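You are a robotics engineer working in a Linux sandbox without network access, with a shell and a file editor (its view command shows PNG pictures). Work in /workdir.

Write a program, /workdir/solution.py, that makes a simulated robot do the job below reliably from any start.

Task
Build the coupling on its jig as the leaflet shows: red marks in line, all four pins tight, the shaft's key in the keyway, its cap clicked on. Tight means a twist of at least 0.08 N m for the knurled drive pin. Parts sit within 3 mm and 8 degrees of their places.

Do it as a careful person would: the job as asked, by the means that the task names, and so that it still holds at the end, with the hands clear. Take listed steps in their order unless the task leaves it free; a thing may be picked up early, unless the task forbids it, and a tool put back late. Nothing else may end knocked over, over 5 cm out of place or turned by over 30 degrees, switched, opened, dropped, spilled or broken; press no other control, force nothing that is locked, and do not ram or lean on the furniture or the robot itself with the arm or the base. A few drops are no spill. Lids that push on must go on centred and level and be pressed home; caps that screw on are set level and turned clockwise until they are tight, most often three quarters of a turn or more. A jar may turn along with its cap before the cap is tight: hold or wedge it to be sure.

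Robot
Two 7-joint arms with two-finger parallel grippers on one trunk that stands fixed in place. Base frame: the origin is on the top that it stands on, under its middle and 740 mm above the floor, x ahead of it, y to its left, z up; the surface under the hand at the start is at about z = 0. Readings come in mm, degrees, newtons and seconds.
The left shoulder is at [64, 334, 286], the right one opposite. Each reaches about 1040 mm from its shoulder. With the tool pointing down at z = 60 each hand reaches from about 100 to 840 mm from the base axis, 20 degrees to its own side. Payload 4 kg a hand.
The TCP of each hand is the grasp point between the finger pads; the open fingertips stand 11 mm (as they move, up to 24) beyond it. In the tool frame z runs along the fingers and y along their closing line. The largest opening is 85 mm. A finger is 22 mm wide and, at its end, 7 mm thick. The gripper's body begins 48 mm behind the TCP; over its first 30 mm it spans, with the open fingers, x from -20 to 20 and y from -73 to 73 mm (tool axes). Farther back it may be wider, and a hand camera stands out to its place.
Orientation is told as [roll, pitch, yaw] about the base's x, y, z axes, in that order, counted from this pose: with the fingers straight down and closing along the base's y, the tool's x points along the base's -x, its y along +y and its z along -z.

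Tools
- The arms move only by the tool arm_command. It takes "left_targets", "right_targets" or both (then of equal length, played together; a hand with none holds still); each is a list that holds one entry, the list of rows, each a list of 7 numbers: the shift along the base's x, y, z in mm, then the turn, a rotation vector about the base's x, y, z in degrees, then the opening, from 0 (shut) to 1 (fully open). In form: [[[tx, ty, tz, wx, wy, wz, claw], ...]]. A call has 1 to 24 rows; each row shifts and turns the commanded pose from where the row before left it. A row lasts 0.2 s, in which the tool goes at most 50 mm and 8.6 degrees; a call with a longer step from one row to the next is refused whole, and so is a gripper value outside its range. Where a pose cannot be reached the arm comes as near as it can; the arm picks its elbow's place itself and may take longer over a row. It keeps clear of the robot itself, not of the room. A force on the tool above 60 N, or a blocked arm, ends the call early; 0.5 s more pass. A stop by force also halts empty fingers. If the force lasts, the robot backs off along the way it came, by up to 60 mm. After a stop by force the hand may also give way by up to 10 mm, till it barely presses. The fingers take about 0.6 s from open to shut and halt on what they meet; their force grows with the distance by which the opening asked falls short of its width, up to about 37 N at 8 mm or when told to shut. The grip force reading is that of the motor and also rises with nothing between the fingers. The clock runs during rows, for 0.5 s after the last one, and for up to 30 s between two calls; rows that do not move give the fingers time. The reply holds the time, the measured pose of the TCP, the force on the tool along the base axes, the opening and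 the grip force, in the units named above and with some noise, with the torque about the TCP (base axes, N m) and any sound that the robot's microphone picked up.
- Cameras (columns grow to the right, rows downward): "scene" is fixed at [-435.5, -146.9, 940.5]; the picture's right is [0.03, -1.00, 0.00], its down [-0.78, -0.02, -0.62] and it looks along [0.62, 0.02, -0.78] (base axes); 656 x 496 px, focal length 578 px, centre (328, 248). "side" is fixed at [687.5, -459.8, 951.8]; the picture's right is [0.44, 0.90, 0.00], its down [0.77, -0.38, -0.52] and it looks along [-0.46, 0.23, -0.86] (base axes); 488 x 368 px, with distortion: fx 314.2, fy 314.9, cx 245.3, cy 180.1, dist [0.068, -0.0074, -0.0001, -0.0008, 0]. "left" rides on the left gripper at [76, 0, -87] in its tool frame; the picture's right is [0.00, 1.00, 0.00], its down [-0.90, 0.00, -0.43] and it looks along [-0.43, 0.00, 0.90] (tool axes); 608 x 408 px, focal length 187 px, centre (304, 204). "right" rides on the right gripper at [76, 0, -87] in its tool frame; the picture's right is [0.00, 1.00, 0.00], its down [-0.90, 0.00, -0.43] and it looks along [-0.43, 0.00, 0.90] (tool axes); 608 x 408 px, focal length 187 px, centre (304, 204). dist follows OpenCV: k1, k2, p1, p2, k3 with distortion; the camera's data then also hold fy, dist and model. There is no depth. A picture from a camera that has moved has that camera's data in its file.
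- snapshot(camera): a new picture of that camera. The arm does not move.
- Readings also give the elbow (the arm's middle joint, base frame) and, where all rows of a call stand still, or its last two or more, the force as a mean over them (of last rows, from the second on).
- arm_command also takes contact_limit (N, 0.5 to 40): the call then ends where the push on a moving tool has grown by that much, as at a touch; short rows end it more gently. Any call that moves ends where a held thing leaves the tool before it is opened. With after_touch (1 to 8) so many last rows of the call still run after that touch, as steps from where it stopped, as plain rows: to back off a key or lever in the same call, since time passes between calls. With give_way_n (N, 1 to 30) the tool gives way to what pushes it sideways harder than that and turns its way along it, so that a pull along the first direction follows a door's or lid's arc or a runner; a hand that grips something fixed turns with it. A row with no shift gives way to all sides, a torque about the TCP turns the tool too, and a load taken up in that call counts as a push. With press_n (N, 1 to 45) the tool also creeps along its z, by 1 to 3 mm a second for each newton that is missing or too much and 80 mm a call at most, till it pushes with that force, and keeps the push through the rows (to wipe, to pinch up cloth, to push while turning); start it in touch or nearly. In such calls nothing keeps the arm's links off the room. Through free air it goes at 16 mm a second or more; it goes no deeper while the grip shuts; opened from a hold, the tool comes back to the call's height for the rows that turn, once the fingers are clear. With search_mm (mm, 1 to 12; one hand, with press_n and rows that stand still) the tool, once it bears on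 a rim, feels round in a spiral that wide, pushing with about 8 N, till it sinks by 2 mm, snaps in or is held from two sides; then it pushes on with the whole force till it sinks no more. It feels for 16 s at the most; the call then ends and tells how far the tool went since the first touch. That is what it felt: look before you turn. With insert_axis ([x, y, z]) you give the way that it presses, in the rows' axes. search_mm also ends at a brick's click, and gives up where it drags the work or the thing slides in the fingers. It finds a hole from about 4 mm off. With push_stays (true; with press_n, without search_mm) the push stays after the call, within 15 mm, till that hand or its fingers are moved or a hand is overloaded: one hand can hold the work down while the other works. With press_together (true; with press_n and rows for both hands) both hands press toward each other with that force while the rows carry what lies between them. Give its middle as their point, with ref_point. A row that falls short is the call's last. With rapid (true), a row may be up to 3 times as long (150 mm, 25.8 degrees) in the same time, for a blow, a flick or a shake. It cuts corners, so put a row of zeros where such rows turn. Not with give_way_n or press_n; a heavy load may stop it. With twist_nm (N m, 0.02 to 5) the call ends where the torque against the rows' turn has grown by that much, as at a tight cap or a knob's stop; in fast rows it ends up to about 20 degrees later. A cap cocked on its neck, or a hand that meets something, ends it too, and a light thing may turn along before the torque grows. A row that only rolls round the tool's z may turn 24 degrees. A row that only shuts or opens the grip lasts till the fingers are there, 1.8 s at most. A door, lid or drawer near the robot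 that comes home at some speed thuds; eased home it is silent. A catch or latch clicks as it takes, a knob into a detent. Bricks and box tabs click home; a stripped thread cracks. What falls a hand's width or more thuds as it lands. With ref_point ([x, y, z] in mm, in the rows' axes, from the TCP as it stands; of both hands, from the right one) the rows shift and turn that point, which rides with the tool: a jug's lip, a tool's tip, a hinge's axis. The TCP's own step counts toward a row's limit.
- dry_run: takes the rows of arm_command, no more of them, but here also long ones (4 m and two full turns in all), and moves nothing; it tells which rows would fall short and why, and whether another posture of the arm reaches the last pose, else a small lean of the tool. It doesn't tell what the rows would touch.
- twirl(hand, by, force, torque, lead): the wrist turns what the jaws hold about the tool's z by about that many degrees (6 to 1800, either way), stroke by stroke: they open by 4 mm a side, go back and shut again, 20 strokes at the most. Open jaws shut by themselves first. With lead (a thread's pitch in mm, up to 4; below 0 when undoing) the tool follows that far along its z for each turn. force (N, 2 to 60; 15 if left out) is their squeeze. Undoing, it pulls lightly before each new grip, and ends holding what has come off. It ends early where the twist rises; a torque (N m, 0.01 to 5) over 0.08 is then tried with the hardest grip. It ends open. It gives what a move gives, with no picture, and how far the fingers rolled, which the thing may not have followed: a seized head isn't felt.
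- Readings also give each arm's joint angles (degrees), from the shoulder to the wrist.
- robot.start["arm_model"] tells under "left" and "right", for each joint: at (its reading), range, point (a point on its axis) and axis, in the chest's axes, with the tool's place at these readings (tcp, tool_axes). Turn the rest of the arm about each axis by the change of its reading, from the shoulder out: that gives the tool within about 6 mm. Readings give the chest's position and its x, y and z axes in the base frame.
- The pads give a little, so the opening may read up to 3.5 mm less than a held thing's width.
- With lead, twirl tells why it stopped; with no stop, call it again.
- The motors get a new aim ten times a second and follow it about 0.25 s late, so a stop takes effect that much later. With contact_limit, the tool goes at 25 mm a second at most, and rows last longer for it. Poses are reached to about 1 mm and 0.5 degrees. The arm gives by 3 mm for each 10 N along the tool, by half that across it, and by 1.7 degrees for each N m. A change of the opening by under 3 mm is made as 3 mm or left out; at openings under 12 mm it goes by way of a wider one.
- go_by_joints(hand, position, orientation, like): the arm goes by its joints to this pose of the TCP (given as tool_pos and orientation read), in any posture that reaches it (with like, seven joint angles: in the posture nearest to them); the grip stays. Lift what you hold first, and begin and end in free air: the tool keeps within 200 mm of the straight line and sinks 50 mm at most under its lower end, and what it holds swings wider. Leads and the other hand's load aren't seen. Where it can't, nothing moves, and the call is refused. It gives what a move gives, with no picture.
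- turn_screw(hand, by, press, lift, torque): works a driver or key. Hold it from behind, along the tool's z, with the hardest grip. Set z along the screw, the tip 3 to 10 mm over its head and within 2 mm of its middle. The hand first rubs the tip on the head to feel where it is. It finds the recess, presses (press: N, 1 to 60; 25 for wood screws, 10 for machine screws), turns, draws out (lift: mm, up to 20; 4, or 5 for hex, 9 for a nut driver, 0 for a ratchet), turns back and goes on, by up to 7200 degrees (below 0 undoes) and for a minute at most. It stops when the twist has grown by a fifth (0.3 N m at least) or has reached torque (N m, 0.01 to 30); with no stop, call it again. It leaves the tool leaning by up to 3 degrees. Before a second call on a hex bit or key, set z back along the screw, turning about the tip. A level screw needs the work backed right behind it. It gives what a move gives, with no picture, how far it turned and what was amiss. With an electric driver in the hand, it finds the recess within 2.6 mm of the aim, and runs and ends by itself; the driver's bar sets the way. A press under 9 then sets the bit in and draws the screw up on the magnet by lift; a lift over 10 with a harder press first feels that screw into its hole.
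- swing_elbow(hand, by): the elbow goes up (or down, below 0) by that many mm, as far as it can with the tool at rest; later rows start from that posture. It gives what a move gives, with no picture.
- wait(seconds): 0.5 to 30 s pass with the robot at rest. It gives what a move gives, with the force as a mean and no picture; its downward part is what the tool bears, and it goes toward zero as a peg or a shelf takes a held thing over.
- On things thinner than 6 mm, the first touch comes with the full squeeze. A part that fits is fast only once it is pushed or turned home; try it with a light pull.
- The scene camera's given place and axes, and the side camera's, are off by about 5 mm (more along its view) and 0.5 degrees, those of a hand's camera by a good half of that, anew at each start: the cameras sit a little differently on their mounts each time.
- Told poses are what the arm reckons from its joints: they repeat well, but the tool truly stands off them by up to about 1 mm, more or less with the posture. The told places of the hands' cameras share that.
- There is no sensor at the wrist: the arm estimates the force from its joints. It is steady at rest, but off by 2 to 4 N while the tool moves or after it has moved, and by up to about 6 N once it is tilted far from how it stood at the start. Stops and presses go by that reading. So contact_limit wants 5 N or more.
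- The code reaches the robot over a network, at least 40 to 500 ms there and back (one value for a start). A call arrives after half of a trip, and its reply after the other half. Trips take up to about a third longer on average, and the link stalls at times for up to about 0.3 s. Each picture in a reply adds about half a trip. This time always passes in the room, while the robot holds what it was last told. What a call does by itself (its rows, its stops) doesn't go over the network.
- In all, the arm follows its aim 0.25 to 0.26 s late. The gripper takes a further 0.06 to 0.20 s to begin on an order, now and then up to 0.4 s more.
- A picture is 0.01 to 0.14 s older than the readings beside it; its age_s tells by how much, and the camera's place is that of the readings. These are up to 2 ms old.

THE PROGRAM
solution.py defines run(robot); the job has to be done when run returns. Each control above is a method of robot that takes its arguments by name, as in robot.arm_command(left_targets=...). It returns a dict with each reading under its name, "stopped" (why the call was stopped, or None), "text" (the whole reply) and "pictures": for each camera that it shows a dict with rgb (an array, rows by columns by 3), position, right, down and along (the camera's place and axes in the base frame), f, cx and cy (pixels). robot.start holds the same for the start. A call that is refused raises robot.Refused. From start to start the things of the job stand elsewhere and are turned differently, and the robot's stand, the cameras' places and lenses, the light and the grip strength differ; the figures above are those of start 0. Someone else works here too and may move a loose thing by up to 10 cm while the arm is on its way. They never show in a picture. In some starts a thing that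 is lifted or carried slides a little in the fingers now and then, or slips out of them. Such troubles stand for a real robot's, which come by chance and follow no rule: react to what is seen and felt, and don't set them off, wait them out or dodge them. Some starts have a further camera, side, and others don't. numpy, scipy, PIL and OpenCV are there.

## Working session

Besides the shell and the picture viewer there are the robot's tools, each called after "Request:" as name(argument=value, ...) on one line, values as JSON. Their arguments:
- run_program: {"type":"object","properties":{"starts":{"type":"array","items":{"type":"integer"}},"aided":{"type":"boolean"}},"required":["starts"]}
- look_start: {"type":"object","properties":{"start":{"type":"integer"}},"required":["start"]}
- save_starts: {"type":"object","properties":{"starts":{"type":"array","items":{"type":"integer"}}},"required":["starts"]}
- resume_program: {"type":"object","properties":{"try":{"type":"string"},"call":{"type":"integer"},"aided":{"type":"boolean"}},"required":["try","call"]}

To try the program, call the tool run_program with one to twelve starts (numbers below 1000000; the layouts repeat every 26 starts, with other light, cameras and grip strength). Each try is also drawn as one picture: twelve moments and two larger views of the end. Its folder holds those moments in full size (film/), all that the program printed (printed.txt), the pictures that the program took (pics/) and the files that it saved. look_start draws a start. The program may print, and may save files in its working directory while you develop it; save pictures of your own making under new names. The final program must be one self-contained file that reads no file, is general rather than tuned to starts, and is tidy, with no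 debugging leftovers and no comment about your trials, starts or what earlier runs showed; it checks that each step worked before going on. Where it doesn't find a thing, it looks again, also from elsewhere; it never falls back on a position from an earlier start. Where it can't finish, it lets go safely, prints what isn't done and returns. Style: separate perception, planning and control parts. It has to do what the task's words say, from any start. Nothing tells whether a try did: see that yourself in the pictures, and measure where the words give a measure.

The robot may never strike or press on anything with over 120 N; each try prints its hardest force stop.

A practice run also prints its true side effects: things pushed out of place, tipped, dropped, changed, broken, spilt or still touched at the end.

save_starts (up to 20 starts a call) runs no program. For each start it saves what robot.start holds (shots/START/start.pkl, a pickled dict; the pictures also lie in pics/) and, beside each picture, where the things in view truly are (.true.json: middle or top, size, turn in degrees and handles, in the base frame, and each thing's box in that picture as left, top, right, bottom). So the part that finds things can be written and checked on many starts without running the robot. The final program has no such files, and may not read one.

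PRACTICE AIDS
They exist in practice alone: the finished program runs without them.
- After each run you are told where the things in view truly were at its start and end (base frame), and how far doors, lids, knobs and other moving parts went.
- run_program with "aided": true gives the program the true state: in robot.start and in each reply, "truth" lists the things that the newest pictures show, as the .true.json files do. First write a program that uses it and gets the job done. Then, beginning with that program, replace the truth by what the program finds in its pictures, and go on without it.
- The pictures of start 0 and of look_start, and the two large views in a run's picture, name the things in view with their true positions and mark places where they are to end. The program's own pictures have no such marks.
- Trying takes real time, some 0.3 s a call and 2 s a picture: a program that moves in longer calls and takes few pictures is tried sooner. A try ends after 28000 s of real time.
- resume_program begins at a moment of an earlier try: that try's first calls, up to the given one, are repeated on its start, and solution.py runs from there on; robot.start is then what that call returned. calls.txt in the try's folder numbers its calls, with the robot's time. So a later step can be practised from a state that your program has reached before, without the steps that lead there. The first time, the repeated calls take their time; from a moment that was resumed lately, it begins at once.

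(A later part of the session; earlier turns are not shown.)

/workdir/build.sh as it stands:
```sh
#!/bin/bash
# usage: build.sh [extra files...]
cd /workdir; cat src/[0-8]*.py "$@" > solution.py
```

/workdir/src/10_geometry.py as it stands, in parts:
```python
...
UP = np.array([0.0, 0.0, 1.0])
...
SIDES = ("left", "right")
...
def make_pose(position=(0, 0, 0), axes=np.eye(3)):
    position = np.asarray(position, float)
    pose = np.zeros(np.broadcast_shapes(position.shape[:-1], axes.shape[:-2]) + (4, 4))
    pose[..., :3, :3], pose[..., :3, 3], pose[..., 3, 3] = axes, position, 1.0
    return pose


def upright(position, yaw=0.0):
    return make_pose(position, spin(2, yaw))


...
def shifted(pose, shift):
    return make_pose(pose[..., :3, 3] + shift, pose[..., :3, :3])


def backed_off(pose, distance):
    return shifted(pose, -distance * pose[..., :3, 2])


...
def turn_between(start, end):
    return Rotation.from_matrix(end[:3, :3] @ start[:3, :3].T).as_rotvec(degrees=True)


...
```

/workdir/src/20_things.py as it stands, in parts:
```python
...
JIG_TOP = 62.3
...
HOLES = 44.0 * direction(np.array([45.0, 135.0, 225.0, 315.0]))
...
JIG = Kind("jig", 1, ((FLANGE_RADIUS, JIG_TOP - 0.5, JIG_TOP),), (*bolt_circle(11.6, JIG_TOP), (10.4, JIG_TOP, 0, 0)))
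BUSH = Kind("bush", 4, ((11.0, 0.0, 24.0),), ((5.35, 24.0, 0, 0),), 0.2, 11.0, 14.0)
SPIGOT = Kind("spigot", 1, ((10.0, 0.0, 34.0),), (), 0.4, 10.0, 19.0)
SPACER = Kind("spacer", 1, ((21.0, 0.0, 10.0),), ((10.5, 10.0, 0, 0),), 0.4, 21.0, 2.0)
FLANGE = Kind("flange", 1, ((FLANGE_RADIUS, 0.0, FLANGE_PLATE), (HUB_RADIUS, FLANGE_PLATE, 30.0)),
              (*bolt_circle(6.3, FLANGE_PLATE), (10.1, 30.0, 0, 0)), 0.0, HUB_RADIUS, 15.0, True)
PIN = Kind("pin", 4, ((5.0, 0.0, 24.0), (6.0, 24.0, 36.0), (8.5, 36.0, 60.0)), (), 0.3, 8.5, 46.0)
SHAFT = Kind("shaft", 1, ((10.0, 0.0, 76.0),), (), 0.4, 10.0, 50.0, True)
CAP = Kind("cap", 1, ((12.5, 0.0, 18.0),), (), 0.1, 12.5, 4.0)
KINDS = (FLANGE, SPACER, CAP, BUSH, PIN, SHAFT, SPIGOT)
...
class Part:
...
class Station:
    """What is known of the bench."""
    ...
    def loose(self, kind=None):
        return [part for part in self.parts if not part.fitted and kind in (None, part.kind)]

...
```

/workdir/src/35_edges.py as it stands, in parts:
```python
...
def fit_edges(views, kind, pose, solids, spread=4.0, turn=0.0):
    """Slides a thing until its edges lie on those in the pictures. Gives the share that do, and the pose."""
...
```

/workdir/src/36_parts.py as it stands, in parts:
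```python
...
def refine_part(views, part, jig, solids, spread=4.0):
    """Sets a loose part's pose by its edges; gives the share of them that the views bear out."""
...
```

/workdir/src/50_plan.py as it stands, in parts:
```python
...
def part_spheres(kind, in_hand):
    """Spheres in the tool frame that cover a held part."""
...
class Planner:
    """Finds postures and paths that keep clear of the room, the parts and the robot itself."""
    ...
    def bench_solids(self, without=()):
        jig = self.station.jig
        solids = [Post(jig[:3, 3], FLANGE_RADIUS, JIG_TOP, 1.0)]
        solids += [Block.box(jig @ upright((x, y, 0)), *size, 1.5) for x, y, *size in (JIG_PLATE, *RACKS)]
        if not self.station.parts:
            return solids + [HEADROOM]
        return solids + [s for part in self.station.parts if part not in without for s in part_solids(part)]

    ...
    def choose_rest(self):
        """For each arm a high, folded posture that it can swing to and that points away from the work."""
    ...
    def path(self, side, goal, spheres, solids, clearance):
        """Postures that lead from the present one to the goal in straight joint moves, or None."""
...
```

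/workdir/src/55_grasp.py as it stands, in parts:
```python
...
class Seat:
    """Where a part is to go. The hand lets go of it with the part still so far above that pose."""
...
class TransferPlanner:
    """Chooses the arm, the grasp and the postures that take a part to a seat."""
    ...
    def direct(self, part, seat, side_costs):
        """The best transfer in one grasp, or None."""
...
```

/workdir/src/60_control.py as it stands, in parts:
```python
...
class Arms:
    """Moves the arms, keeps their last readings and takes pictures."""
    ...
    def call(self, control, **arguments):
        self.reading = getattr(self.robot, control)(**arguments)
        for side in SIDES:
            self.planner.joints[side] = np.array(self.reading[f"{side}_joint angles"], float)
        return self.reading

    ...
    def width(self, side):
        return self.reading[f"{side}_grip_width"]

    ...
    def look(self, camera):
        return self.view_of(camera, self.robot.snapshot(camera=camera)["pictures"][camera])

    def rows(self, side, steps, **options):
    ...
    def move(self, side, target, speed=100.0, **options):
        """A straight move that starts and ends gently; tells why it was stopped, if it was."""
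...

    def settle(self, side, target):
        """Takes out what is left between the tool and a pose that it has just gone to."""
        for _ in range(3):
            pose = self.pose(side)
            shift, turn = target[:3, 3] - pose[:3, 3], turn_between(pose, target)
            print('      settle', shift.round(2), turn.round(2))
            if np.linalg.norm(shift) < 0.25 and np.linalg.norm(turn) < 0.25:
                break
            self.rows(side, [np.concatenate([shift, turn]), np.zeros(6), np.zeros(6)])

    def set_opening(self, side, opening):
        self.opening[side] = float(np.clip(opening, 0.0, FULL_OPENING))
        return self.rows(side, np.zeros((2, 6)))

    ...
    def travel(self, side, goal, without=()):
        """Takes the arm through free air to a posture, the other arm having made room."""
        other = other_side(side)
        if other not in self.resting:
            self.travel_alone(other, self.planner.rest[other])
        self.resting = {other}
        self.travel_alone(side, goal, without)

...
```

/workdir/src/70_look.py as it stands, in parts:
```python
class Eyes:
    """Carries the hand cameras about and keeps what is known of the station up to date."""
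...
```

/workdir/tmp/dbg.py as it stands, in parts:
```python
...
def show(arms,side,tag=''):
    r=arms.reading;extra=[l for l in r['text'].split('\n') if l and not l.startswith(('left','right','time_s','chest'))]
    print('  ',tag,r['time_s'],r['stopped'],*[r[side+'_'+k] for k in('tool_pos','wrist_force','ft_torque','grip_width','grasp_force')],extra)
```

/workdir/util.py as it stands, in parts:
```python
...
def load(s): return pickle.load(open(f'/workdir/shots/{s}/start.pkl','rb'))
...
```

```bash
cd /workdir && cat src/30_vision.py src/35_edges.py src/36_parts.py
```

```text
# ======================================================================================
# Perception
# ======================================================================================

def ramp(values, zero, one):
    return np.clip((values - zero) / (one - zero), 0.0, 1.0)


def sample(image, pixels):
    pixels = np.asarray(pixels, np.float32)
    return cv2.remap(image, pixels[..., 0], pixels[..., 1], cv2.INTER_LINEAR, borderMode=cv2.BORDER_CONSTANT)


class View:
    """One picture with its camera, what the robot hides of it, and its colours by class."""

    def __init__(self, name, picture, robot_spheres):
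        self.name = name
        self.told = make_pose(picture["position"], unit([picture[k] for k in ("right", "down", "along")]).T)
        self.pose = self.told
        self.lens = np.array([[picture["f"], 0, picture["cx"] - 0.5],
                              [0, picture.get("fy", picture["f"]), picture["cy"] - 0.5], [0, 0, 1]])
        rgb = np.ascontiguousarray(picture["rgb"][..., :3])
        if "dist" in picture:
            rgb = cv2.undistort(rgb, self.lens, np.array(picture["dist"], float))
        self.rgb = cv2.GaussianBlur(rgb.astype(np.float32), (0, 0), 0.6)
        self.size = rgb.shape[1::-1]
        self.visible = np.ones(rgb.shape[:2], np.float32)
        self.hide_spheres(robot_spheres)
        self.colours = self._classify()

    def project(self, points, pose=None):
        pose = self.pose if pose is None else pose
        local = (points - pose[:3, 3]) @ pose[:3, :3] @ self.lens.T
        return local[..., :2] / np.maximum(local[..., 2:], 1.0)

    def rays(self, stride):
        columns, rows = np.meshgrid(*[np.arange(0, n, stride) + (stride - 1) / 2 for n in self.size])
        pixels = np.stack([columns, rows, np.ones_like(rows)], -1)
        return unit(pixels @ np.linalg.inv(self.lens).T @ self.pose[:3, :3].T).astype(np.float32)

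    def hide_spheres(self, spheres):
        toward = spheres[:, :3] - self.pose[:3, 3]
        distance = np.linalg.norm(toward, axis=1)
        radius = spheres[:, 3] + 2.0 + 0.008 * distance
        outside = distance > radius + 20.0
        edge = np.sqrt(1.0 - (radius[outside] / distance[outside]) ** 2)
        hidden = (self.rays(4) @ unit(toward[outside]).T.astype(np.float32) > edge).any(-1)
        self.visible *= cv2.resize((~hidden).astype(np.float32), self.size) > 0.7

    def hide_hull(self, corners):
        """Marks what a convex body with these corners covers."""
        pairs = np.array(list(itertools.combinations(corners, 2)))
        points = np.concatenate([pairs[:, 0] + t * (pairs[:, 1] - pairs[:, 0]) for t in np.linspace(0, 1, 9)])
        points = points[(points - self.pose[:3, 3]) @ self.pose[:3, 2] > 20.0]
        if len(points) > 2:
            cv2.fillConvexPoly(self.visible, cv2.convexHull(np.round(self.project(points)).astype(np.int32)), 0.0)

    def _classify(self):
        """Soft colour classes, taken relative to the blue bench so that the light drops out."""
        log = np.log(self.rgb + 6.0)
        blue, light = log[..., 2] - log[..., 0], log.mean(-1)
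        likely = (light > np.log(60.0)) & (log[..., 2] - log[..., 1] > 0.06) & (self.visible > 0)
        if likely.sum() < 500:
            likely = self.visible >= 0
        level = np.percentile(blue[likely], 80)
        for _ in range(3):
            level = np.median(blue[likely & (np.abs(blue - level) < 0.07)])
        log = log - np.median(log[likely & (np.abs(blue - level) < 0.07)], axis=0)
        warm, red, light = log[..., 0] - log[..., 2], log[..., 0] - log[..., 1], log.mean(-1)
        bench = ramp(warm, 0.21, 0.11) * ramp(red, -0.22, -0.12) * ramp(light, -1.15, -0.85) * ramp(light, 0.6, 0.4)
        plain = (1.0 - bench) * ramp(warm, 0.85, 0.6)
        pure_red = ramp(red - 0.62 * warm, -0.03, 0.1)
        return {"bench": bench,
                "shade": ramp(light, 0.0, -1.0),
                "dark": plain * ramp(light, 0.0, -0.35),
                "black": plain * ramp(light, -0.25, -0.6),
                "pale": plain * ramp(light, -0.5, -0.15),
                "orange": ramp(warm, 0.6, 1.0) * (1.0 - pure_red),
                "red": ramp(red, 0.4, 0.7) * pure_red}


class TopView:
    """Several pictures fused into maps of a part of the bench, one for each height and colour."""

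    def __init__(self, views, centre, half_size, step):
        self.views, self.step = views, step
        self.count = (2 * np.asarray(half_size, float) / step * np.ones(2)).astype(int) + 1
        self.corner = np.asarray(centre[:2], float) - (self.count - 1) / 2 * step
        self.cells = np.dstack([*np.meshgrid(*[c + step * np.arange(n) for c, n in zip(self.corner, self.count)]),
                                np.zeros(self.count[::-1])])
        self.weights = [view.visible * cv2.resize(np.maximum(-view.rays(8)[..., 2], 0.0) ** 4, view.size)
                        for view in views]
        self.layers = {}

    def layer(self, height, colour):
        """How much each cell shows that colour ("not ..." turns it round); 0 where nothing sees it."""
        if (height, colour) not in self.layers:
            total, seen = 0.0, 1e-4
            for view, weight in zip(self.views, self.weights):
                shade = view.colours[colour.removeprefix("not ")]
                shade = 1.0 - shade if colour.startswith("not ") else shade
                plane = np.array([[self.step, 0, 0], [0, self.step, 0], [*self.corner, height] - view.pose[:3, 3]])
                both = cv2.warpPerspective(np.dstack([shade * weight, weight]).astype(np.float32),
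                                           view.lens @ view.pose[:3, :3].T @ plane.T, tuple(self.count),
                                           flags=cv2.INTER_LINEAR | cv2.WARP_INVERSE_MAP)
                sharpness = (view.lens[0, 0] / max(view.pose[2, 3] - height, 60.0)) ** 2
                total, seen = total + sharpness * both[..., 0], seen + sharpness * both[..., 1]
            self.layers[height, colour] = (total / seen).astype(np.float32)
        return self.layers[height, colour]

    def match(self, pattern, yaws=(0.0,)):
        """Best score and yaw in each cell for a pattern: groups of (points, colour, weight)."""
        pad = int(max(np.linalg.norm(points[:, :2], axis=1).max() for points, _, _ in pattern) / self.step) + 2
        padded = {(z, colour): np.pad(self.layer(z, colour), pad)
                  for points, colour, _ in pattern for z in set(points[:, 2])}
        columns, rows = self.count
        best, best_yaw = np.zeros((rows, columns), np.float32), np.zeros((rows, columns))
        for yaw in yaws:
            score = np.ones((rows, columns), np.float32)
            for points, colour, weight in pattern:
                offsets = np.round((points @ spin(2, yaw).T)[:, :2] / self.step).astype(int) + pad
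                share = sum(padded[z, colour][j:j + rows, i:i + columns] for (i, j), z in zip(offsets, points[:, 2]))
                score *= (share / len(points)) ** weight
            best_yaw[score > best] = yaw
            best = np.maximum(best, score)
        return best, best_yaw

    def peak(self, score, yaw):
        """The best cell of a match, as (score, place, yaw)."""
        smooth = cv2.GaussianBlur(score, (0, 0), 1.0)
        index = np.unravel_index(np.argmax((smooth + score) * (score > 0)), score.shape)
        return float(score[index]), self.cells[index].copy(), float(yaw[index])


def search(views, pattern, centre, half_size, steps):
    """Coarse to fine search for one turnable thing; steps are (mm, degrees). Gives score and pose."""
    yaw, spread = 0.0, 180.0
    for step, yaw_step in steps:
        top = TopView(views, centre, half_size, step)
        score, centre, yaw = top.peak(*top.match(pattern, yaw + np.arange(-spread, spread, yaw_step)))
        half_size, spread = 3 * step + max(np.abs(p[:, :2]).max() for p, _, _ in pattern), 1.5 * yaw_step
    return score, upright(centre, yaw)


def box_top(box, inset):
    x, y, length, width, height = box
    return grid(x + np.array([-1, 1]) * (length / 2 - inset), y + np.linspace(-1, 1, 6) * (width / 2 - inset), [height])


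def box_surroundings(box, distance):
    x, y, length, width, _ = box
    ends = grid([x], y + np.array([-1, 1]) * (width / 2 + distance), [0])
    return np.vstack([ends, grid(x + np.array([-1, 1]) * (length / 2 + distance),
                                 y + np.linspace(-0.5, 0.5, 4) * width, [0])])


def find_jig(views):
    """The fixed flange on its dark plate between the two racks."""
    pattern = [(np.vstack([circle(53, JIG_TOP, 16), circle(23, JIG_TOP, 6)]), "pale", 1.0),
               (circle(72, JIG_TOP, 16), "not pale", 1.0),
               (box_top(JIG_PLATE, 8), "not bench", 0.5),
               (np.vstack([box_top(rack, 8) for rack in RACKS]), "dark", 1.0),
               (np.vstack([box_surroundings(box, 14) for box in (JIG_PLATE, *RACKS)]), "bench", 1.0)]
    return search(views, pattern, (300, 0), (650, 800), [(8, 4), (2, 1)])


def leaflet_face(across, rise):
    _, depth, height = LEAFLET
    points = grid([0], across, rise)
    points[:, 0] = depth / 2 - points[:, 2] * depth / height
    return points


def find_leaflet(views, jig):
    """The white card that leans back from the jig."""
    half, depth = LEAFLET[0] / 2, LEAFLET[1]
    across = np.linspace(8 - half, half - 8, 9)
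    pattern = [(leaflet_face(across, [8]), "pale", 1.0),
               (leaflet_face([8 - half, half - 8], [8, 40, 80, 130]), "pale", 1.0),
               (leaflet_face(across, [130, 250]), "pale", 0.5),
               (grid([depth / 2 + 10], across, [0]), "bench", 1.0),
               (leaflet_face([-10 - half, half + 10], [0, 8, 40]), "bench", 1.0)]
    return search(views, pattern, apply(jig, [(-280, 0, 0)])[0], 560, [(6, 3), (2, 1)])


def find_back_wall(views, jig):
    """How far behind the jig the bench ends."""
    top = TopView(views, apply(jig, [(-300, 0, 0)])[0], 800, 6)
    behind = -(top.cells - jig[:3, 3]) @ jig[:3, 0]
    beside = np.abs((top.cells - jig[:3, 3]) @ jig[:3, 1])
    cells = behind[(top.layer(0.0, "bench") > 0.4) & (beside < 600) & (behind > 0)]
    counts, edges = np.histogram(cells, np.arange(0, 900, 12))
    return float(edges[np.argmax(counts < 8)])



def outline(kind, eye):
    """Points and tangents, in the thing's frame, of the rims and silhouettes that an eye sees of it."""
    points, tangents = [], []
    for radius, z, x, y in [(r - kind.bevel, z, 0, 0) for r, *ends in kind.profile for z in ends] + list(kind.mouths):
        count = int(np.clip(3 * radius, 20, 110))
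        points.append(circle(radius, z, count, (x, y)))
        tangents.append(np.cross(UP, circle(1.0, 0.0, count)))
    distance = np.hypot(*eye[:2])
    for radius, z0, z1 in kind.profile:
        if distance > radius + 1.0:
            feet = radius * direction(azimuth_of(eye) + np.degrees(np.arccos(radius / distance)) * np.array([-1, 1]))
            points.append((feet[:, None] + np.arange(z0 + 1.0, z1, 1.5)[:, None] * UP).reshape(-1, 3))
            tangents.append(np.broadcast_to(UP, points[-1].shape))
    points, tangents = np.vstack(points), np.vstack(tangents)
    rays = sight_lines(points, eye)
    seen = np.ones(len(points), bool)
    for radius, z0, z1 in kind.profile:
        seen &= ~((np.hypot(rays[..., 0], rays[..., 1]) < radius - kind.bevel - 0.1) & (rays[..., 2] > z0) & (rays[..., 2] < z1 - 0.05)).any(-1)
    return points[seen], tangents[seen]


def sight_lines(points, eye):
    return points[:, None] + np.geomspace(0.4, 110.0, 30)[:, None] * unit(eye - points)[:, None]


class Edges:
    """The edges that a thing should show in one view, and where the picture has them."""

    def __init__(self, view, kind, pose, solids):
        self.view = view
        eye = view.pose[:3, 3]
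        points, tangents = outline(kind, apply(np.linalg.inv(pose), [eye])[0])
        places = apply(pose, points)
        seen = sample(view.visible, view.project(places)[None])[0] > 0.9
        for solid in solids:
            seen &= (solid.gap(sight_lines(places, eye)[:, 16:]) > 0).all(-1)
        self.points = points[seen]
        along = view.project(apply(pose, self.points + 0.1 * tangents[seen])) - self.pixels(pose)
        self.normals = unit(along)[:, ::-1] * [1, -1]
        self.found, self.weights = self.pixels(pose), np.zeros(len(self.points))

    def pixels(self, pose, camera=None):
        return self.view.project(apply(pose, self.points), camera)

    def _contrast(self, pixels):
        ahead, behind = (cv2.remap(self.view.rgb, *np.moveaxis(np.float32(pixels + half * self.normals), -1, 0),
                                   cv2.INTER_CUBIC) for half in (0.5, -0.5))
        return np.linalg.norm(ahead - behind, axis=-1)

    def strength(self, poses):
        """For each pose, how much contrast the picture has across the edges."""
        return np.tanh(self._contrast(self.pixels(poses)) / 30.0).sum(-1)

    def measure(self, pose, reach):
        """Finds the strongest edge within so many pixels of each point."""
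        offsets = np.arange(-reach, reach + 0.01, 0.125)
        pixels = self.pixels(pose) + offsets[:, None, None] * self.normals
        contrast = self._contrast(pixels)
        best = contrast.argmax(0)
        self.found = pixels[best, np.arange(len(best))]
        self.weights = np.clip(contrast.max(0) / 30.0, 0.0, 1.0) * (best > 0) * (best < len(offsets) - 1)

    def misses(self, pose, camera=None):
        return ((self.pixels(pose, camera) - self.found) * self.normals).sum(-1) * self.weights


def slid(pose, moves, pivot):
    """The pose shifted and turned on the level by each move (x, y, yaw)."""
    moves = np.asarray(moves, float)
    return upright(pivot + moves * [1, 1, 0], moves[..., 2]) @ upright(-pivot) @ pose


def fit_edges(views, kind, pose, solids, spread=4.0, turn=0.0):
    """Slides a thing until its edges lie on those in the pictures. Gives the share that do, and the pose."""
    def edges_at(pose):
        return [e for e in (Edges(view, kind, pose, solids) for view in views) if len(e.points) > 10]

    pivot = apply(pose, [(0, 0, kind.length / 2)])[0]
    edges = edges_at(pose)
    if not edges:
        return 0.0, pose
    shifts = np.linspace(-spread, spread, 2 * int(spread) + 1)
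    poses = slid(pose, grid(shifts, shifts, np.linspace(-turn, turn, 2 * int(turn / 2.5) + 1)), pivot)
    pose = poses[np.argmax(sum(e.strength(poses) for e in edges))]
    stiffness = np.array([0.01, 0.01, 0.01 if turn else 100.0])
    for reach in (2.0, 1.5, 1.25):
        edges = edges_at(pose) or edges
        for e in edges:
            e.measure(pose, reach)
        move = least_squares(lambda m: np.concatenate([e.misses(slid(pose, m, pivot)) for e in edges] + [stiffness * m]),
                             np.zeros(3), loss="cauchy", f_scale=0.4).x
        pose = slid(pose, move, pivot)
    return np.concatenate([(np.abs(e.misses(pose)) < 0.5) & (e.weights > 0.3) for e in edges]).mean(), pose


CAMERA_DOUBT = np.array([0.02, 0.02, 0.02, 0.4, 0.4, 0.4])  # pixels of misfit for each mm and degree


def camera_offset(numbers):
    return make_pose(numbers[:3], Rotation.from_rotvec(numbers[3:6], degrees=True).as_matrix())


def calibrate_camera(views, jig):
    """How a hand camera sits off its told place, from views of the jig. Gives that, the jig and the misfit."""
    pivot = jig[:3, 3]
    poses = [fit_edges([view], JIG, jig, [], 18.0, 3.0)[1] for view in views]
    numbers = np.zeros(9)
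    for reach in (1.5, 2.0, 1.5):
        edges = [Edges(view, JIG, pose, []) for view, pose in zip(views, poses)]
        edges = [(e, pose) for e, pose in zip(edges, poses) if len(e.points) > 10]
        for e, pose in edges:
            e.measure(pose, reach)

        def misses(n):
            return np.concatenate([e.misses(slid(jig, n[6:], pivot), e.view.told @ camera_offset(n)) for e, _ in edges]
                                  + [np.tile(n[:6] * CAMERA_DOUBT, 100)])

        for scale in (3.0, 0.4):
            numbers = least_squares(misses, numbers, loss="cauchy", f_scale=scale).x
        poses = [slid(jig, numbers[6:], pivot)] * len(views)
        for view in views:
            view.pose = view.told @ camera_offset(numbers)
    matched = (np.abs(misses(numbers)[:-600]) < 0.6) & (np.concatenate([e.weights for e, _ in edges]) > 0.3)
    return camera_offset(numbers), poses[0], matched.mean()


def part_pattern(kind):
    """What a loose part looks like from above, about its middle; x points to its mark or along a pin to its head."""
    top = kind.length
    if kind is PIN:
        return [(grid([10, 15, 20, 26], [-4.5, 0, 4.5], [10]), "dark", 1.0),
                (grid([-26, -21, -16, -11], [0], [12]), "pale", 1.0),
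                (np.vstack([grid([10, 18, 26], [-15, 15], [5]), grid([37], [-4, 4], [5])]), "bench", 1.0),
                (np.vstack([grid([-24, -16, -8], [-11, 11], [9]), [(-38, 0, 9)]]), "not pale", 1.0)]
    around = (circle(kind.radius + 9, 4, 16), "bench", 0.5)
    if kind is FLANGE:
        return [(np.vstack([circle(55, 12, 20), circle(31, 12, 10)]), "pale", 1.0), (circle(68, 6, 20), "bench", 1.0),
                (grid([36, 42, 48, 54], [0], [12]), "red", 0.3)]
    colour, radii = {BUSH: ("orange", [8.5]), SPACER: ("orange", [14, 18]), CAP: ("red", [4, 9])}.get(kind, ("pale", [2, 7]))
    return [(np.vstack([circle(r, top, 12) for r in radii]), colour, 1.5),
            (circle(kind.radius + 5, top, 16), "not " + colour, 1.5), around]


def resting_pose(kind, middle, yaw, jig):
    """The pose of a loose part; a pin lies on its side, maybe with one end up on the jig's plate."""
    if kind is not PIN:
        return upright((*middle[:2], 0.0), yaw)
    along = np.arange(0.0, PIN.length + 1, 2.0)
    radii = np.array([max(r for r, z0, z1 in PIN.profile if z0 <= z <= z1) for z in along])
    below = apply(np.linalg.inv(jig), middle + (along - PIN.length / 2)[:, None] * direction(yaw))
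    ground = JIG_PLATE[4] * (np.abs(below[:, :2]) < np.array(JIG_PLATE[2:4]) / 2 - 1.0).all(-1)
    rises = np.arange(-20.0, 21.0)[:, None]
    height = ground + radii * np.cos(np.radians(rises)) - (along - 40.0) * np.sin(np.radians(rises))
    best = np.argmin(height.max(-1))
    pose = lying_pose((*middle[:2], height[best].max()), yaw, rises[best, 0])
    return shifted(pose, (PIN.length / 2 - 40.0) * UP * pose[2, 2] - PIN.length / 2 * pose[:3, 2])


def find_parts(views, station, centre, half_size, step, kinds=KINDS, least=0.3):
    """The loose parts that the views show in a part of the bench, as (score, part), the surest first."""
    top = TopView(views, centre, half_size, step)
    local = apply(np.linalg.inv(station.jig), top.cells.reshape(-1, 3)).reshape(top.cells.shape)
    free = (np.hypot(local[..., 0], local[..., 1]) > FLANGE_RADIUS) & (local[..., 0] > STOCK_DEPTH - 80 - station.wall)
    for x, y, length, width, _ in RACKS:
        free &= (np.abs(local[..., 0] - x) > length / 2) | (np.abs(local[..., 1] - y) > width / 2)
    found = []
    for kind in kinds:
        score, yaw = top.match(part_pattern(kind), np.arange(0, 360, 7.5) if kind in (PIN, FLANGE) else [0.0])
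        score *= free
        for _ in range(kind.count + 3):
            value, place, turn = top.peak(score, yaw)
            if value > least:
                found.append((value, Part(kind, resting_pose(kind, place, turn, station.jig))))
            score[np.linalg.norm(top.cells - place, axis=-1) < 1.5 * kind.radius + 4] = 0
    kept = []
    for value, part in sorted(found, key=lambda pair: -pair[0]):
        if not any(overlap(part, other) for _, other in kept):
            kept.append((value, part))
    return kept


def overlap(part, other):
    a, b = (np.array([p.point(z)[:2] for z in np.linspace(6, p.kind.length - 6, 6)]) for p in (part, other))
    return np.linalg.norm(a[:, None] - b, axis=-1).min() < 0.7 * (part.kind.radius + other.kind.radius)


def best_views(views, point, count):
    """The views that show a point largest."""
    def size(view):
        pixels = view.project(point + circle(8.0, 0.0, 6))
        toward = point - view.pose[:3, 3]
        return (sample(view.visible, pixels[None]).min() > 0.9) * view.lens[0, 0] * -toward[2] / (toward @ toward)

    return [view for view in sorted(views, key=size, reverse=True)[:count] if size(view) > 0]


def refine_part(views, part, jig, solids, spread=4.0):
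    """Sets a loose part's pose by its edges; gives the share of them that the views bear out."""
    turn = 5.0 if part.kind in (PIN, FLANGE) else 0.0
    share, part.pose = fit_edges(views, part.kind, part.pose, solids, spread, turn)
    if part.kind is PIN:
        pose = resting_pose(PIN, part.middle, azimuth_of(part.pose[:3, 2]), jig)
        share, part.pose = fit_edges(views, PIN, pose, solids, 2.0, 2.5)
    return share


def find_key(views, shaft, solids):
    """Which way the shaft's black key points. Gives how plainly it shows, and the shaft's pose turned to it."""
    heights = np.arange(5.0, 24.0, 3.0)
    key = np.vstack([grid([12.2], [-1.5, 0.0, 1.5], heights), grid([10.8], [-1.8, 1.8], heights)])
    beside = np.vstack([10.3 * direction(a) + z * UP for a in (-42.0, -32.0, 32.0, 42.0) for z in heights])
    turns = np.arange(0.0, 360.0, 1.0)
    poses = shaft @ upright((0, 0, 0), turns)
    total, weight = np.zeros(len(turns)), np.zeros(len(turns))
    for view in views:
        eye = view.pose[:3, 3]
        toward = apply(np.linalg.inv(poses), [eye])[:, 0]
        facing = ramp(unit(toward[:, :2])[:, 0], -0.1, 0.7) * np.hypot(*unit(toward[0])[:2])
        inside, outside = (sample(view.colours["shade"], view.project(apply(poses, p))).mean(-1) for p in (key, beside))
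        middle = apply(poses, [(12.0, 0.0, 14.0)])
        facing *= sample(view.visible, view.project(middle))[:, 0]
        facing *= least_gap(solids, sight_lines(middle[:, 0], eye)[:, 16:], np.zeros(14)) > 0
        total, weight = total + facing * (inside - outside), weight + facing
    score = total / (weight + 0.15)
    best = np.argmax(score)
    near = np.arange(best - 20, best + 21)
    crest = np.maximum(score[near % 360] - 0.6 * score[best], 0.0) + 1e-9
    return score[best], shaft @ upright((0, 0, 0), np.average(near, weights=crest))


def list_parts(views, station, wanted):
    """The likeliest loose parts on the whole bench, as many of each kind as are wanted."""
    rated = []
    for score, part in find_parts(views, station, station.jig[:3, 3], 680, 2.0, [k for k in KINDS if wanted[k]], 0.25):
        share = refine_part(best_views(views, part.middle, 3), part, station.jig, [])
        if share > 0.25 and score * share > 0.1:
            rated.append((score * share, part))
    rated.sort(key=lambda pair: -pair[0])
    return [part for kind in KINDS for part in [p for _, p in rated if p.kind is kind][:wanted[kind]]]
```

```bash
cd /workdir && cat tmp/exp1.py tmp/dbg.py tmp/fake.py tmp/lib.py tmp/t8.py util.py; tail -5 runs/009_start0/calls.txt; cat runs/009_start0/state.txt | cut -c1-600; ls runs/009_start0
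```

```text
def run(robot):
    station=Station();planner=Planner(robot.start,station);arms=Arms(robot,planner);eyes=Eyes(arms);tp=TransferPlanner(planner)
    try:
        eyes.find_station();planner.choose_rest()
        views=eyes.survey();station.parts=list_parts(views,station,{k:k.count for k in KINDS})
        print('STATE',repr((station.jig.tolist(),station.leaflet.tolist(),station.wall,{s:arms.camera_fix[s].tolist() for s in SIDES},[(p.kind.name,p.pose.tolist()) for p in station.parts])),file=open('state.txt','w'))
        z=JIG_TOP;S=lambda p,zz,e,sh=0:Seat(station.jig@upright(np.add(p,(0,0,zz))),e,sh);O=(0,0,0)
        for kind,seat in [(BUSH,S(h,z-12,12)) for h in HOLES]+[(SPIGOT,S(O,z-17,17))]:
            T=[(tp.direct(p,seat,{s:0. for s in SIDES}),p) for p in station.loose(kind)]
            t,part=min([x for x in T if x[0]],key=lambda x:x[0].cost);side=t.pick.side
            print(kind.name,side,part.middle)
            arms.set_opening(side,t.opening);arms.travel(side,t.pick.joints)
            v=arms.look(side);old=part.pose;q=refine_part([v],part,station.jig,planner.bench_solids([part]));d=part.pose[:3,3]-old[:3,3];print('  refined',q,d)
            G=shifted(t.pick.poses[3],d)
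            arms.move(side,backed_off(G,30));arms.settle(side,backed_off(G,30));arms.move(side,G,25,contact_limit=8);show(arms,side,'down');arms.settle(side,G)
            arms.set_opening(side,0);show(arms,side,'shut')
            hold=np.linalg.inv(arms.pose(side))@part.pose
            arms.move(side,shifted(G,70*UP));show(arms,side,'lifted');arms.look(side)
            sp=part_spheres(kind,hold);arms.load[side]=sp;station.parts.remove(part)
            arms.travel(side,t.place.joints);show(arms,side,'hover');v=arms.look(side)
            q,J=fit_edges([v],JIG,station.jig,planner.bench_solids()[1:],3,2.5);print('  jig',q,J[:3,3]-station.jig[:3,3])
            R=t.place.poses[2][:3,:3];foot=(J@np.linalg.inv(station.jig)@seat.pose)[:3,3];P=make_pose(foot-R@hold[:3,3],R)
            arms.move(side,shifted(P,(seat.entry+3)*UP));arms.settle(side,shifted(P,(seat.entry+3)*UP))
            arms.move(side,P,10,contact_limit=8);show(arms,side,'in');print('  foot z',(arms.pose(side)@hold)[2,3]-z,(arms.pose(side)@hold)[:2,3]-foot[:2])
            arms.rows(side,np.zeros((8,6)),press_n=15,insert_axis=[0,0,-1],search_mm=3) if arms.reading['stopped'] else None;show(arms,side,'search');print('  foot z',(arms.pose(side)@hold)[2,3]-z,(arms.pose(side)@hold)[:2,3]-foot[:2])
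            arms.set_opening(side,2*kind.grip_radius+9);arms.load[side]=np.zeros((0,4))
            arms.move(side,backed_off(arms.pose(side),50));arms.look(side)
            arms.set_opening(side,0);show(arms,side,'shut')
            Q=make_pose(foot*[1,1,0]+UP*(z+fingertip_reach(0)),tool_pose(O,azimuth_of(R[:,0]))[:3,:3])
            arms.move(side,shifted(Q,30*UP));arms.move(side,shifted(Q,1*UP),10,contact_limit=6);show(arms,side,'touch');print('  top',arms.pose(side)[2,3]-Q[2,3])
            arms.rows(side,np.zeros((10,6)),press_n=25);show(arms,side,'press');print('  top',arms.pose(side)[2,3]-Q[2,3])
            arms.move(side,shifted(Q,60*UP))
            part.pose,part.fitted=seat.pose,True;station.parts.append(part)
    except Exception: print(traceback.format_exc())

import pickle, time, traceback
np.set_printoptions(precision=2,suppress=True,linewidth=200)
def show(arms,side,tag=''):
    r=arms.reading;extra=[l for l in r['text'].split('\n') if l and not l.startswith(('left','right','time_s','chest'))]
    print('  ',tag,r['time_s'],r['stopped'],*[r[side+'_'+k] for k in('tool_pos','wrist_force','ft_torque','grip_width','grasp_force')],extra)
exec(open('/workdir/tmp/lib.py').read())
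JIGS=pickle.load(open('/workdir/tmp/jigs.pkl','rb'))
NAMES={'buffer bush':BUSH,'centring spigot':SPIGOT,'bronze spacer':SPACER,'coupling flange':FLANGE,'keyed shaft':SHAFT,'shaft cap':CAP,'knurled drive pin':PIN}
def true_parts(T,n=None):
    out=[]
    for t in T:
        k=NAMES.get(t['name'])
        if not k: continue
        c=np.array(t['centre'],float)
        if t['tilt']>45:
            P=lying_pose(c,t['yaw'] if n is None else pickle.load(open('/workdir/tmp/ph.pkl','rb'))[n,tuple(c)],90-t['tilt']);P[:3,3]-=P[:3,2]*k.length/2
            if t['tilt']==90:P[2,3]=k.radius
        else: P=upright(c-UP*k.length/2,t['yaw']-90)
        out.append(Part(k,P))
    return out
class Fake:
    class Refused(Exception): pass
    def __init__(s,n):
        s.start=load(n);s.r=dict(s.start);s.m={k:ArmModel(s.start,k) for k in SIDES};s.calls=0
    def set(s,side,q):
        T=s.m[side].forward(q);s.r=dict(s.r)
        s.r[side+'_joint angles']=q.tolist();s.r[side+'_tool_pos']=T[:3,3].tolist();s.r[side+'_orientation']=Rotation.from_matrix(T[:3,:3]@TOOL_DOWN).as_euler('xyz',degrees=True).tolist();s.calls+=1
        return s.r
    def go_by_joints(s,hand,position,orientation,like):
        s.r['time_s']+=1.2+np.abs(np.subtract(like,s.r[hand+'_joint angles'])).max()/20
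        return s.set(hand,np.array(like))
def world(n):
    R=Fake(n);st=Station();st.jig,st.leaflet=JIGS[n];st.wall=528.
    pl=Planner(R.start,st);ar=Arms(R,pl);pl.choose_rest();return R,st,pl,ar
DATA={0:'007',14:'007',3:'008',6:'008',9:'008',17:'008',22:'008',24:'008'}
def data(n):
    out,jig,leaf,wall,fix,T=pickle.load(open(f'/workdir/runs/{DATA[n]}_start{n}/out.pkl','rb'))
    st=Station(jig,leaf,wall);V=[]
    for tag,cam,pic,sph,q in out:
        v=View(cam,pic,sph);v.pose=v.told@fix.get(cam,np.eye(4));v.hide_hull(st.leaflet_corners(6.));v.tag=tag;V.append(v)
    return st,V,T
def crop(v,X,half=36,scale=4,g=.7):
    u=v.project(np.array([X],float))[0];M=np.array([[1/scale,0,u[0]-half],[0,1/scale,u[1]-half]])
    im=cv2.warpAffine(v.rgb,M,(2*half*scale,2*half*scale),flags=cv2.INTER_CUBIC|cv2.WARP_INVERSE_MAP)
    return gamma(np.clip(im,0,255),g).copy(),lambda P:(P-(u-half))*scale
def data2(n):
    st,V,T=data(n)
    import os
    f=f'/workdir/tmp/fix{n}.pkl'
    if not os.path.exists(f): pickle.dump({side:calibrate_camera([v for v in V if v.tag=='survey' and v.name==side][:7],st.jig)[0] for side in SIDES},open(f,'wb'))
    F=pickle.load(open(f,'rb'))
    for v in V: v.pose=v.told@F.get(v.name,np.eye(4))
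    return st,V,T
import sys,glob,time; sys.path.insert(0,'/workdir')
from util import *
for _f in sorted(glob.glob('/workdir/src/[0-8]*.py')): exec(compile(open(_f).read(),_f,'exec'))
np.set_printoptions(precision=2,suppress=True,linewidth=170)
exec(open('/workdir/tmp/fake.py').read())
def seats(jig):
    z=JIG_TOP;S=lambda p,zz,e,sh=0:Seat(jig@upright(np.add(p,(0,0,zz))),e,sh)
    O=(0,0,0)
    return [(BUSH,S(h,z-14,14,3)) for h in HOLES]+[(SPIGOT,S(O,z-14,14)),(SPACER,S(O,z,20)),(FLANGE,S(O,z+10,10))]+[(PIN,S(h,z-14,36,11)) for h in HOLES]+[(SHAFT,S(O,z+20,20)),(CAP,S(O,z+82,14))]
def lean(T): return round(np.degrees(np.arctan2(T[2,0],-T[2,2])))
for n in (map(int,sys.argv[1:]) if sys.argv[1:] else STARTS):
    R,st,pl,ar=world(n);st.parts=true_parts(truth(n),n);tp=TransferPlanner(pl);t=time.time();out=[]
    for kind,seat in seats(st.jig):
        cost={s:0. for s in SIDES};done=False
        for part in st.loose(kind):
            x=tp.direct(part,seat,cost)
            if x: out.append('%s:%s%d/%d(%.1f)'%(kind.name[:3],x.pick.side[0],lean(x.pick.poses[0]),lean(x.place.poses[0]),x.cost));done=True;break
        if not done:
          for part in st.loose(kind):
            x=tp.staged(part,seat,cost)
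            if x: out.append('%s:STAGE-%s%d(%.1f)'%(kind.name[:3],x.pick.side[0],lean(x.pick.poses[0]),x.cost));done=True;break
        if not done: out.append('%s:FAIL%s%s h%d'%(kind.name[:3],part.middle[:2].round(),apply(np.linalg.inv(st.jig),[part.middle])[0,:2].round(),wrap(azimuth_of(part.pose[:3,2])-azimuth_of(st.jig[:3,0]))))
        part.pose,part.fitted=seat.pose,True
    print(n,'%.0fs'%(time.time()-t),*out,flush=True)
import pickle, numpy as np, cv2, json
from PIL import Image
def load(s): return pickle.load(open(f'/workdir/shots/{s}/start.pkl','rb'))
def truth(s):
    out=[]
    import glob
    for f in glob.glob(f'/workdir/shots/{s}/pics/*.true.json'):
        for t in json.load(open(f))['things']:
            if not any(o['name']==t['name'] and o['centre']==t['centre'] for o in out): out.append(t)
    return out
def save(im,name,scale=1):
    if scale!=1: im=cv2.resize(im,None,fx=scale,fy=scale,interpolation=cv2.INTER_CUBIC)
    Image.fromarray(im).save(name)
from scipy.spatial.transform import Rotation as Rot
R0=np.diag([-1.,1,-1])
def ori(o): return Rot.from_euler('xyz',o,degrees=True).as_matrix()@R0
def proj(p,X):
    X=np.asarray(X,float)-p['position']; z=X@p['along']; x=X@p['right']/z; y=X@p['down']/z
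    if 'dist' in p:
        k=p['dist'];r2=x*x+y*y;s=1+k[0]*r2+k[1]*r2*r2; x=x*s;y=y*s
    return np.stack([p['f']*x+p['cx'],p.get('fy',p['f'])*y+p['cy']],-1)
def ortho(p,O,U,V,ur,vr,res=0.25,grid=20):
    u=np.arange(ur[0],ur[1],res);v=np.arange(vr[0],vr[1],res)
    X=np.asarray(O,float)+u[None,:,None]*np.asarray(U,float)+v[:,None,None]*np.asarray(V,float)
    uv=(proj(p,X)-0.5).astype(np.float32)
    im=cv2.remap(p['rgb'],uv[...,0],uv[...,1],cv2.INTER_CUBIC)
    if grid:
        g=im.copy()
        for a in range(int(np.ceil(ur[0]/grid))*grid,ur[1],grid):
            x=int((a-ur[0])/res);cv2.line(g,(x,0),(x,len(v)),(0,255,0),1);cv2.putText(im,str(a),(x+1,10),0,.35,(255,0,0),1)
        for a in range(int(np.ceil(vr[0]/grid))*grid,vr[1],grid):
            y=int((a-vr[0])/res);cv2.line(g,(0,y),(len(u),y),(0,255,0),1);cv2.putText(im,str(a),(0,y-1),0,.35,(255,0,0),1)
        im=cv2.addWeighted(im,.7,g,.3,0)
    return im
def gamma(im,g=.55): return (255*(im/255.)**g).astype(np.uint8)
import os
STARTS=[s for s in range(26) if os.path.exists(f'/workdir/shots/{s}/start.pkl')]
206 437.8 s arm_command
207 439.3 s arm_command
208 442.2 s arm_command
209 444.9 s arm_command
210 446.6 s arm_command
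STATE ([[-0.7061083373849806, 0.7081038171591924, 0.0, 261.59945532854124], [-0.7081038171591922, -0.7061083373849805, 0.0, -190.9887582903459], [0.0, 0.0, 1.0, 0.0], [0.0, 0.0, 0.0, 1.0]], [[-0.6755902076156602, 0.7372773368101241, 0.0, 525.9898987322333], [-0.7372773368101241, -0.6755902076156602, 0.0, -42.010101267766686], [0.0, 0.0, 1.0, 0.0], [0.0, 0.0, 0.0, 1.0]], 528.0, {'left': [[0.9999687679550906, -0.00323183719118877, 0.007212374279518753, 4.486387448996262], [0.003220626811543255, 0.9999935885234522, 0.0015653992875041562, 0.5452577194323472], [-0.007217387153186623, -0.00154212203
calls.txt
film
film.png
pics
printed.txt
solution.py
state.txt
```

View /workdir/start0/pics/000_scene.png

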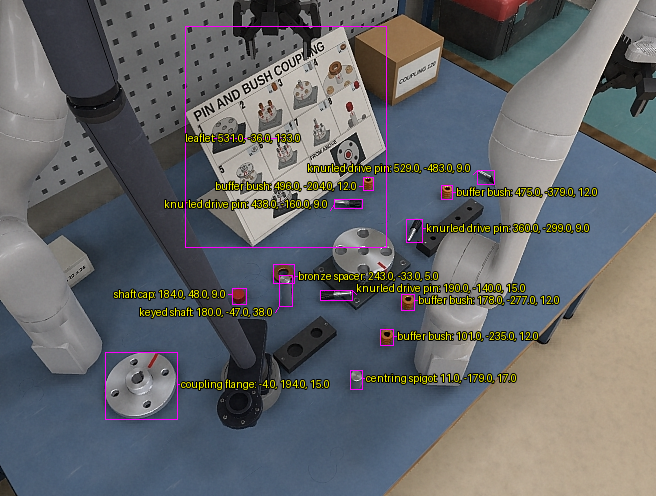

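```bash
cd /workdir && cat > tmp/mkres.py <<'EOF'
# builds tmp/res.py: the state of run 009 for resumed experiments
import pickle,base64,sys
sys.path.insert(0,'/workdir')
from util import load
s=load(0);s=dict(s);s['pictures']={k:{'position':v['position']} for k,v in s['pictures'].items()}
import json,numpy as np
def plain(o):
    if isinstance(o,dict): return {k:plain(v) for k,v in o.items()}
    if isinstance(o,(list,tuple,np.ndarray)): return [plain(v) for v in o]
    return o.item() if hasattr(o,'item') else o
s.pop('text',None)
open('/workdir/tmp/res.py','w').write('START0='+repr(plain(s))+'\nSTATE='+open('/workdir/runs/009_start0/state.txt').read()[6:]+'''
def resumed(robot,fitted):
    station=Station();planner=Planner(START0,station);arms=Arms(robot,planner);eyes=Eyes(arms);tp=TransferPlanner(planner)
    station.jig,station.leaflet,station.wall=np.array(STATE[0]),np.array(STATE[1]),STATE[2]
    planner.choose_rest();arms.camera_fix={s:np.array(m) for s,m in STATE[3].items()}
    station.parts=[Part([k for k in KINDS if k.name==n][0],np.array(p)) for n,p in STATE[4]]
    arms.call('wait',seconds=0.5)
    for s in SIDES: arms.opening[s]=min(85,max(0,arms.width(s)))
    z=JIG_TOP;S=lambda p,zz,e,sh=0:Seat(station.jig@upright(np.add(p,(0,0,zz))),e,sh);O=(0,0,0)
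    seats=[(BUSH,S(h,z-16,16)) for h in HOLES]+[(SPIGOT,S(O,z-16,16)),(SPACER,S(O,z,18)),(FLANGE,S(O,z+10,8))]+[(PIN,S(h,z-14,36,12)) for h in HOLES]+[(SHAFT,S(O,z+18,22)),(CAP,S(O,z+80,14))]
    for kind,seat in seats[:fitted]:
        p=station.loose(kind)[0];p.pose,p.fitted=seat.pose,True
    return station,planner,arms,eyes,tp,seats
def carry(station,planner,arms,tp,kind,seat,sides=SIDES,jigfit=True):
    T=[(tp.direct(p,seat,{s:0. for s in sides}),p) for p in station.loose(kind)]
    t,part=min([x for x in T if x[0]],key=lambda x:x[0].cost);side=t.pick.side
    print(kind.name,side,part.middle,t.pick.poses[0][:3,2],t.place.poses[0][:3,2])
    arms.set_opening(side,t.opening);arms.travel(side,t.pick.joints)
    v=arms.look(side);old=part.pose;q=refine_part([v],part,station.jig,planner.bench_solids([part]));d=part.pose[:3,3]-old[:3,3];print('  refined',q,d)
    G=part.pose@np.linalg.inv(old)@t.pick.poses[3]
    arms.move(side,backed_off(G,30));arms.settle(side,backed_off(G,30));arms.move(side,G,25,contact_limit=8);show(arms,side,'down');arms.settle(side,G)
    arms.set_opening(side,0);show(arms,side,'shut');arms.look(side)
    hold=np.linalg.inv(arms.pose(side))@part.pose;print(hold)
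    arms.move(side,shifted(G,70*UP));show(arms,side,'lifted');arms.look(side)
    sp=part_spheres(kind,hold);arms.load[side]=sp;station.parts.remove(part)
    arms.travel(side,t.place.joints);show(arms,side,'hover');v=arms.look(side);J=station.jig
    if jigfit: q,J=fit_edges([v],JIG,station.jig,planner.bench_solids()[1:],3,2.5);print('  jig',q,J[:3,3]-station.jig[:3,3])
    R=t.place.poses[2][:3,:3];foot=(J@np.linalg.inv(station.jig)@seat.pose)[:3,3];P=make_pose(foot-R@hold[:3,3],R)
    arms.move(side,shifted(P,(seat.entry+3)*UP));arms.settle(side,shifted(P,(seat.entry+3)*UP));arms.look(side)
    rep=lambda tag:(show(arms,side,tag),print('     foot',(arms.pose(side)@hold)[:3,3]-foot))
    return side,part,P,rep
def let_go(arms,station,side,part,seat):
    arms.set_opening(side,2*part.kind.grip_radius+9);arms.load[side]=np.zeros((0,4))
    arms.move(side,backed_off(arms.pose(side),50));arms.look(side)
    part.pose,part.fitted=seat.pose,True;station.parts.append(part)
''')
EOF
python3 tmp/mkres.py
python3 - <<'EOF'
import re
s=open('/workdir/src/60_control.py').read()
a=s.index('    def settle');b=s.index('    def set_opening')
s=s[:a]+'''    def settle(self, side, target):
        """Takes out what is left between the tool and a pose that it has just gone to."""
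        pose = self.pose(side)
        shift, turn = target[:3, 3] - pose[:3, 3], turn_between(pose, target)
        if np.linalg.norm(shift) > 0.6 or np.linalg.norm(turn) > 0.5:
            self.rows(side, [np.concatenate([shift, turn]), np.zeros(6), np.zeros(6)])

'''+s[b:]
open('/workdir/src/60_control.py','w').write(s)
EOF
cat > tmp/exp2.py <<'EOF'
def run(robot):
    try:
        station,planner,arms,eyes,tp,seats=resumed(robot,5)
        for kind,seat in seats[5:8]:
            side,part,P,rep=carry(station,planner,arms,tp,kind,seat,jigfit=kind is SPACER)
            arms.move(side,shifted(P,-1*UP),10,contact_limit=8);rep('in')
            if arms.pose(side)[2,3]-P[2,3]>2+seat.short:
                arms.rows(side,np.zeros((8,6)),press_n=12,insert_axis=[0,0,-1],search_mm=3);rep('search')
            arms.look(side)
            let_go(arms,station,side,part,seat)
    except Exception: print(traceback.format_exc())
EOF
./build.sh tmp/dbg.py tmp/res.py tmp/exp2.py; grep -v settle runs/009_start0/printed.txt | grep -A14 "right" | cut -c1-220 | head -40
```

```text
right calibration [-2.6 -0.3 -3.3] [ 0.08 -0.08  0.11] [ 260.4 -191.6] -134.7 0.7435448577680526 7
left calibration [4.5 0.5 6.4] [-0.09  0.41  0.18] [ 261.6 -191. ] -134.9 0.815028901734104 7
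bush left [ 495.82 -204.22   12.  ]
  refined 0.79 [ 0.36 -0.26  0.  ]
   down 176.9 None [495.8, -204.3, 38.7] [2.2, -1.1, -0.8] [0.45, 0.11, 0.03] 42.0 0.0 []
   shut 182.4 None [496.3, -204.0, 38.5] [1.4, -0.5, -0.2] [0.15, 0.03, -0.24] 21.5 37.0 []
   lifted 184.4 None [496.0, -204.4, 108.1] [1.9, 0.0, -2.5] [0.21, 0.05, 0.01] 21.5 36.8 []
   hover 187.5 None [261.1, -234.9, 142.8] [2.0, -1.8, -0.7] [0.39, 0.21, -0.05] 21.5 36.7 []
  jig 0.7969543147208121 [-0.04 -0.02  0.  ]
   in 196.3 None [261.8, -234.5, 88.2] [1.8, -1.0, -0.9] [0.25, 0.06, -0.03] 21.5 37.1 []
  foot z -12.601996573078836 [0.7  0.21]
   search 196.3 None [261.8, -234.5, 88.2] [1.8, -1.0, -0.9] [0.25, 0.06, -0.03] 21.5 37.1 []
  foot z -12.601996573078836 [0.7  0.21]
   shut 201.5 None [261.1, -234.7, 138.3] [1.8, -0.1, -2.0] [0.32, 0.0, -0.12] 0.0 29.6 []
   touch 206.9 stopped in row 15 (left hand): the force on the tool changed by as much as was asked; the commanded pose now lies on the row's line, as far along as the tool got [261.3, -235.0, 94.1] [2.3, -0.6, 0.4] [0.3
--
bush right [ 473.6  -379.84   12.  ]
  refined 0.7326732673267327 [ 0.31 -0.5   0.  ]
   down 346.0 None [472.3, -384.8, 40.1] [0.2, 0.5, -2.3] [-0.14, -0.1, 0.18] 42.0 0.0 []
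   shut 351.6 None [472.8, -384.3, 39.7] [1.9, 2.1, -1.7] [-0.36, 0.12, 0.09] 21.5 36.9 []
   lifted 353.5 None [472.9, -384.7, 110.9] [3.6, 0.2, -1.9] [-0.17, 0.37, -0.12] 21.5 36.7 []
   hover 359.5 None [221.6, -190.3, 144.4] [3.1, 1.9, -3.5] [-0.34, 0.51, 0.0] 21.5 36.6 []
  jig 0.918552036199095 [-1.31 -0.27  0.  ]
   in 367.3 stopped in row 5 (right hand): the force on the tool changed by as much as was asked; the commanded pose now lies on the row's line, as far along as the tool got [219.5, -190.9, 102.2] [0.4, 0.3, -0.2] [-0.08
  foot z 0.15277715313070672 [-0.27 -0.36]
   search 372.4 stopped in row 8 (right hand): it sank and bears again, or is held from two sides; the commanded pose is now the measured one [222.3, -190.2, 87.3] [1.8, -0.2, -0.2] [0.02, 0.13, -0.01] 21.2 37.2 ['the ri
  foot z -14.819601221278354 [3.36 0.71]
   shut 377.4 None [231.1, -187.2, 136.5] [1.8, 1.2, -3.2] [-0.27, 0.18, -0.3] 0.0 26.0 []
   touch 382.6 stopped in row 14 (right hand): the force on the tool changed by as much as was asked; the commanded pose now lies on the row's line, as far along as the tool got [215.4, -192.3, 93.6] [1.2, 1.9, 0.8] [-0.
  top 6.966912343301118
   press 385.4 None [215.7, -192.7, 93.5] [-2.5, -5.1, 28.5] [-0.22, 0.12, 0.12] 0.0 26.7 []
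  top 6.866912343301124
spigot left [  11.58 -179.74   17.  ]
  refined 0.7325581395348837 [-0.81  0.09  0.  ]
   down 411.9 None [11.1, -180.0, 43.0] [1.5, -1.3, 0.4] [0.23, 0.16, 0.08] 40.0 0.1 []
   shut 417.5 None [10.3, -179.3, 44.0] [2.4, -1.8, -1.9] [0.37, 0.32, 0.01] 20.0 37.5 []
   lifted 419.5 None [10.9, -180.5, 113.3] [2.2, -2.0, -2.8] [0.35, 0.34, -0.1] 20.0 36.9 []
   hover 423.7 None [262.1, -191.0, 147.4] [0.1, -1.5, -1.9] [0.11, 0.1, -0.09] 20.0 37.2 []
  jig 0.75 [-0.13  0.07  0.  ]
   in 432.9 None [261.1, -191.5, 90.1] [2.4, -4.3, -1.2] [0.12, 0.31, 0.05] 20.0 37.0 []
```

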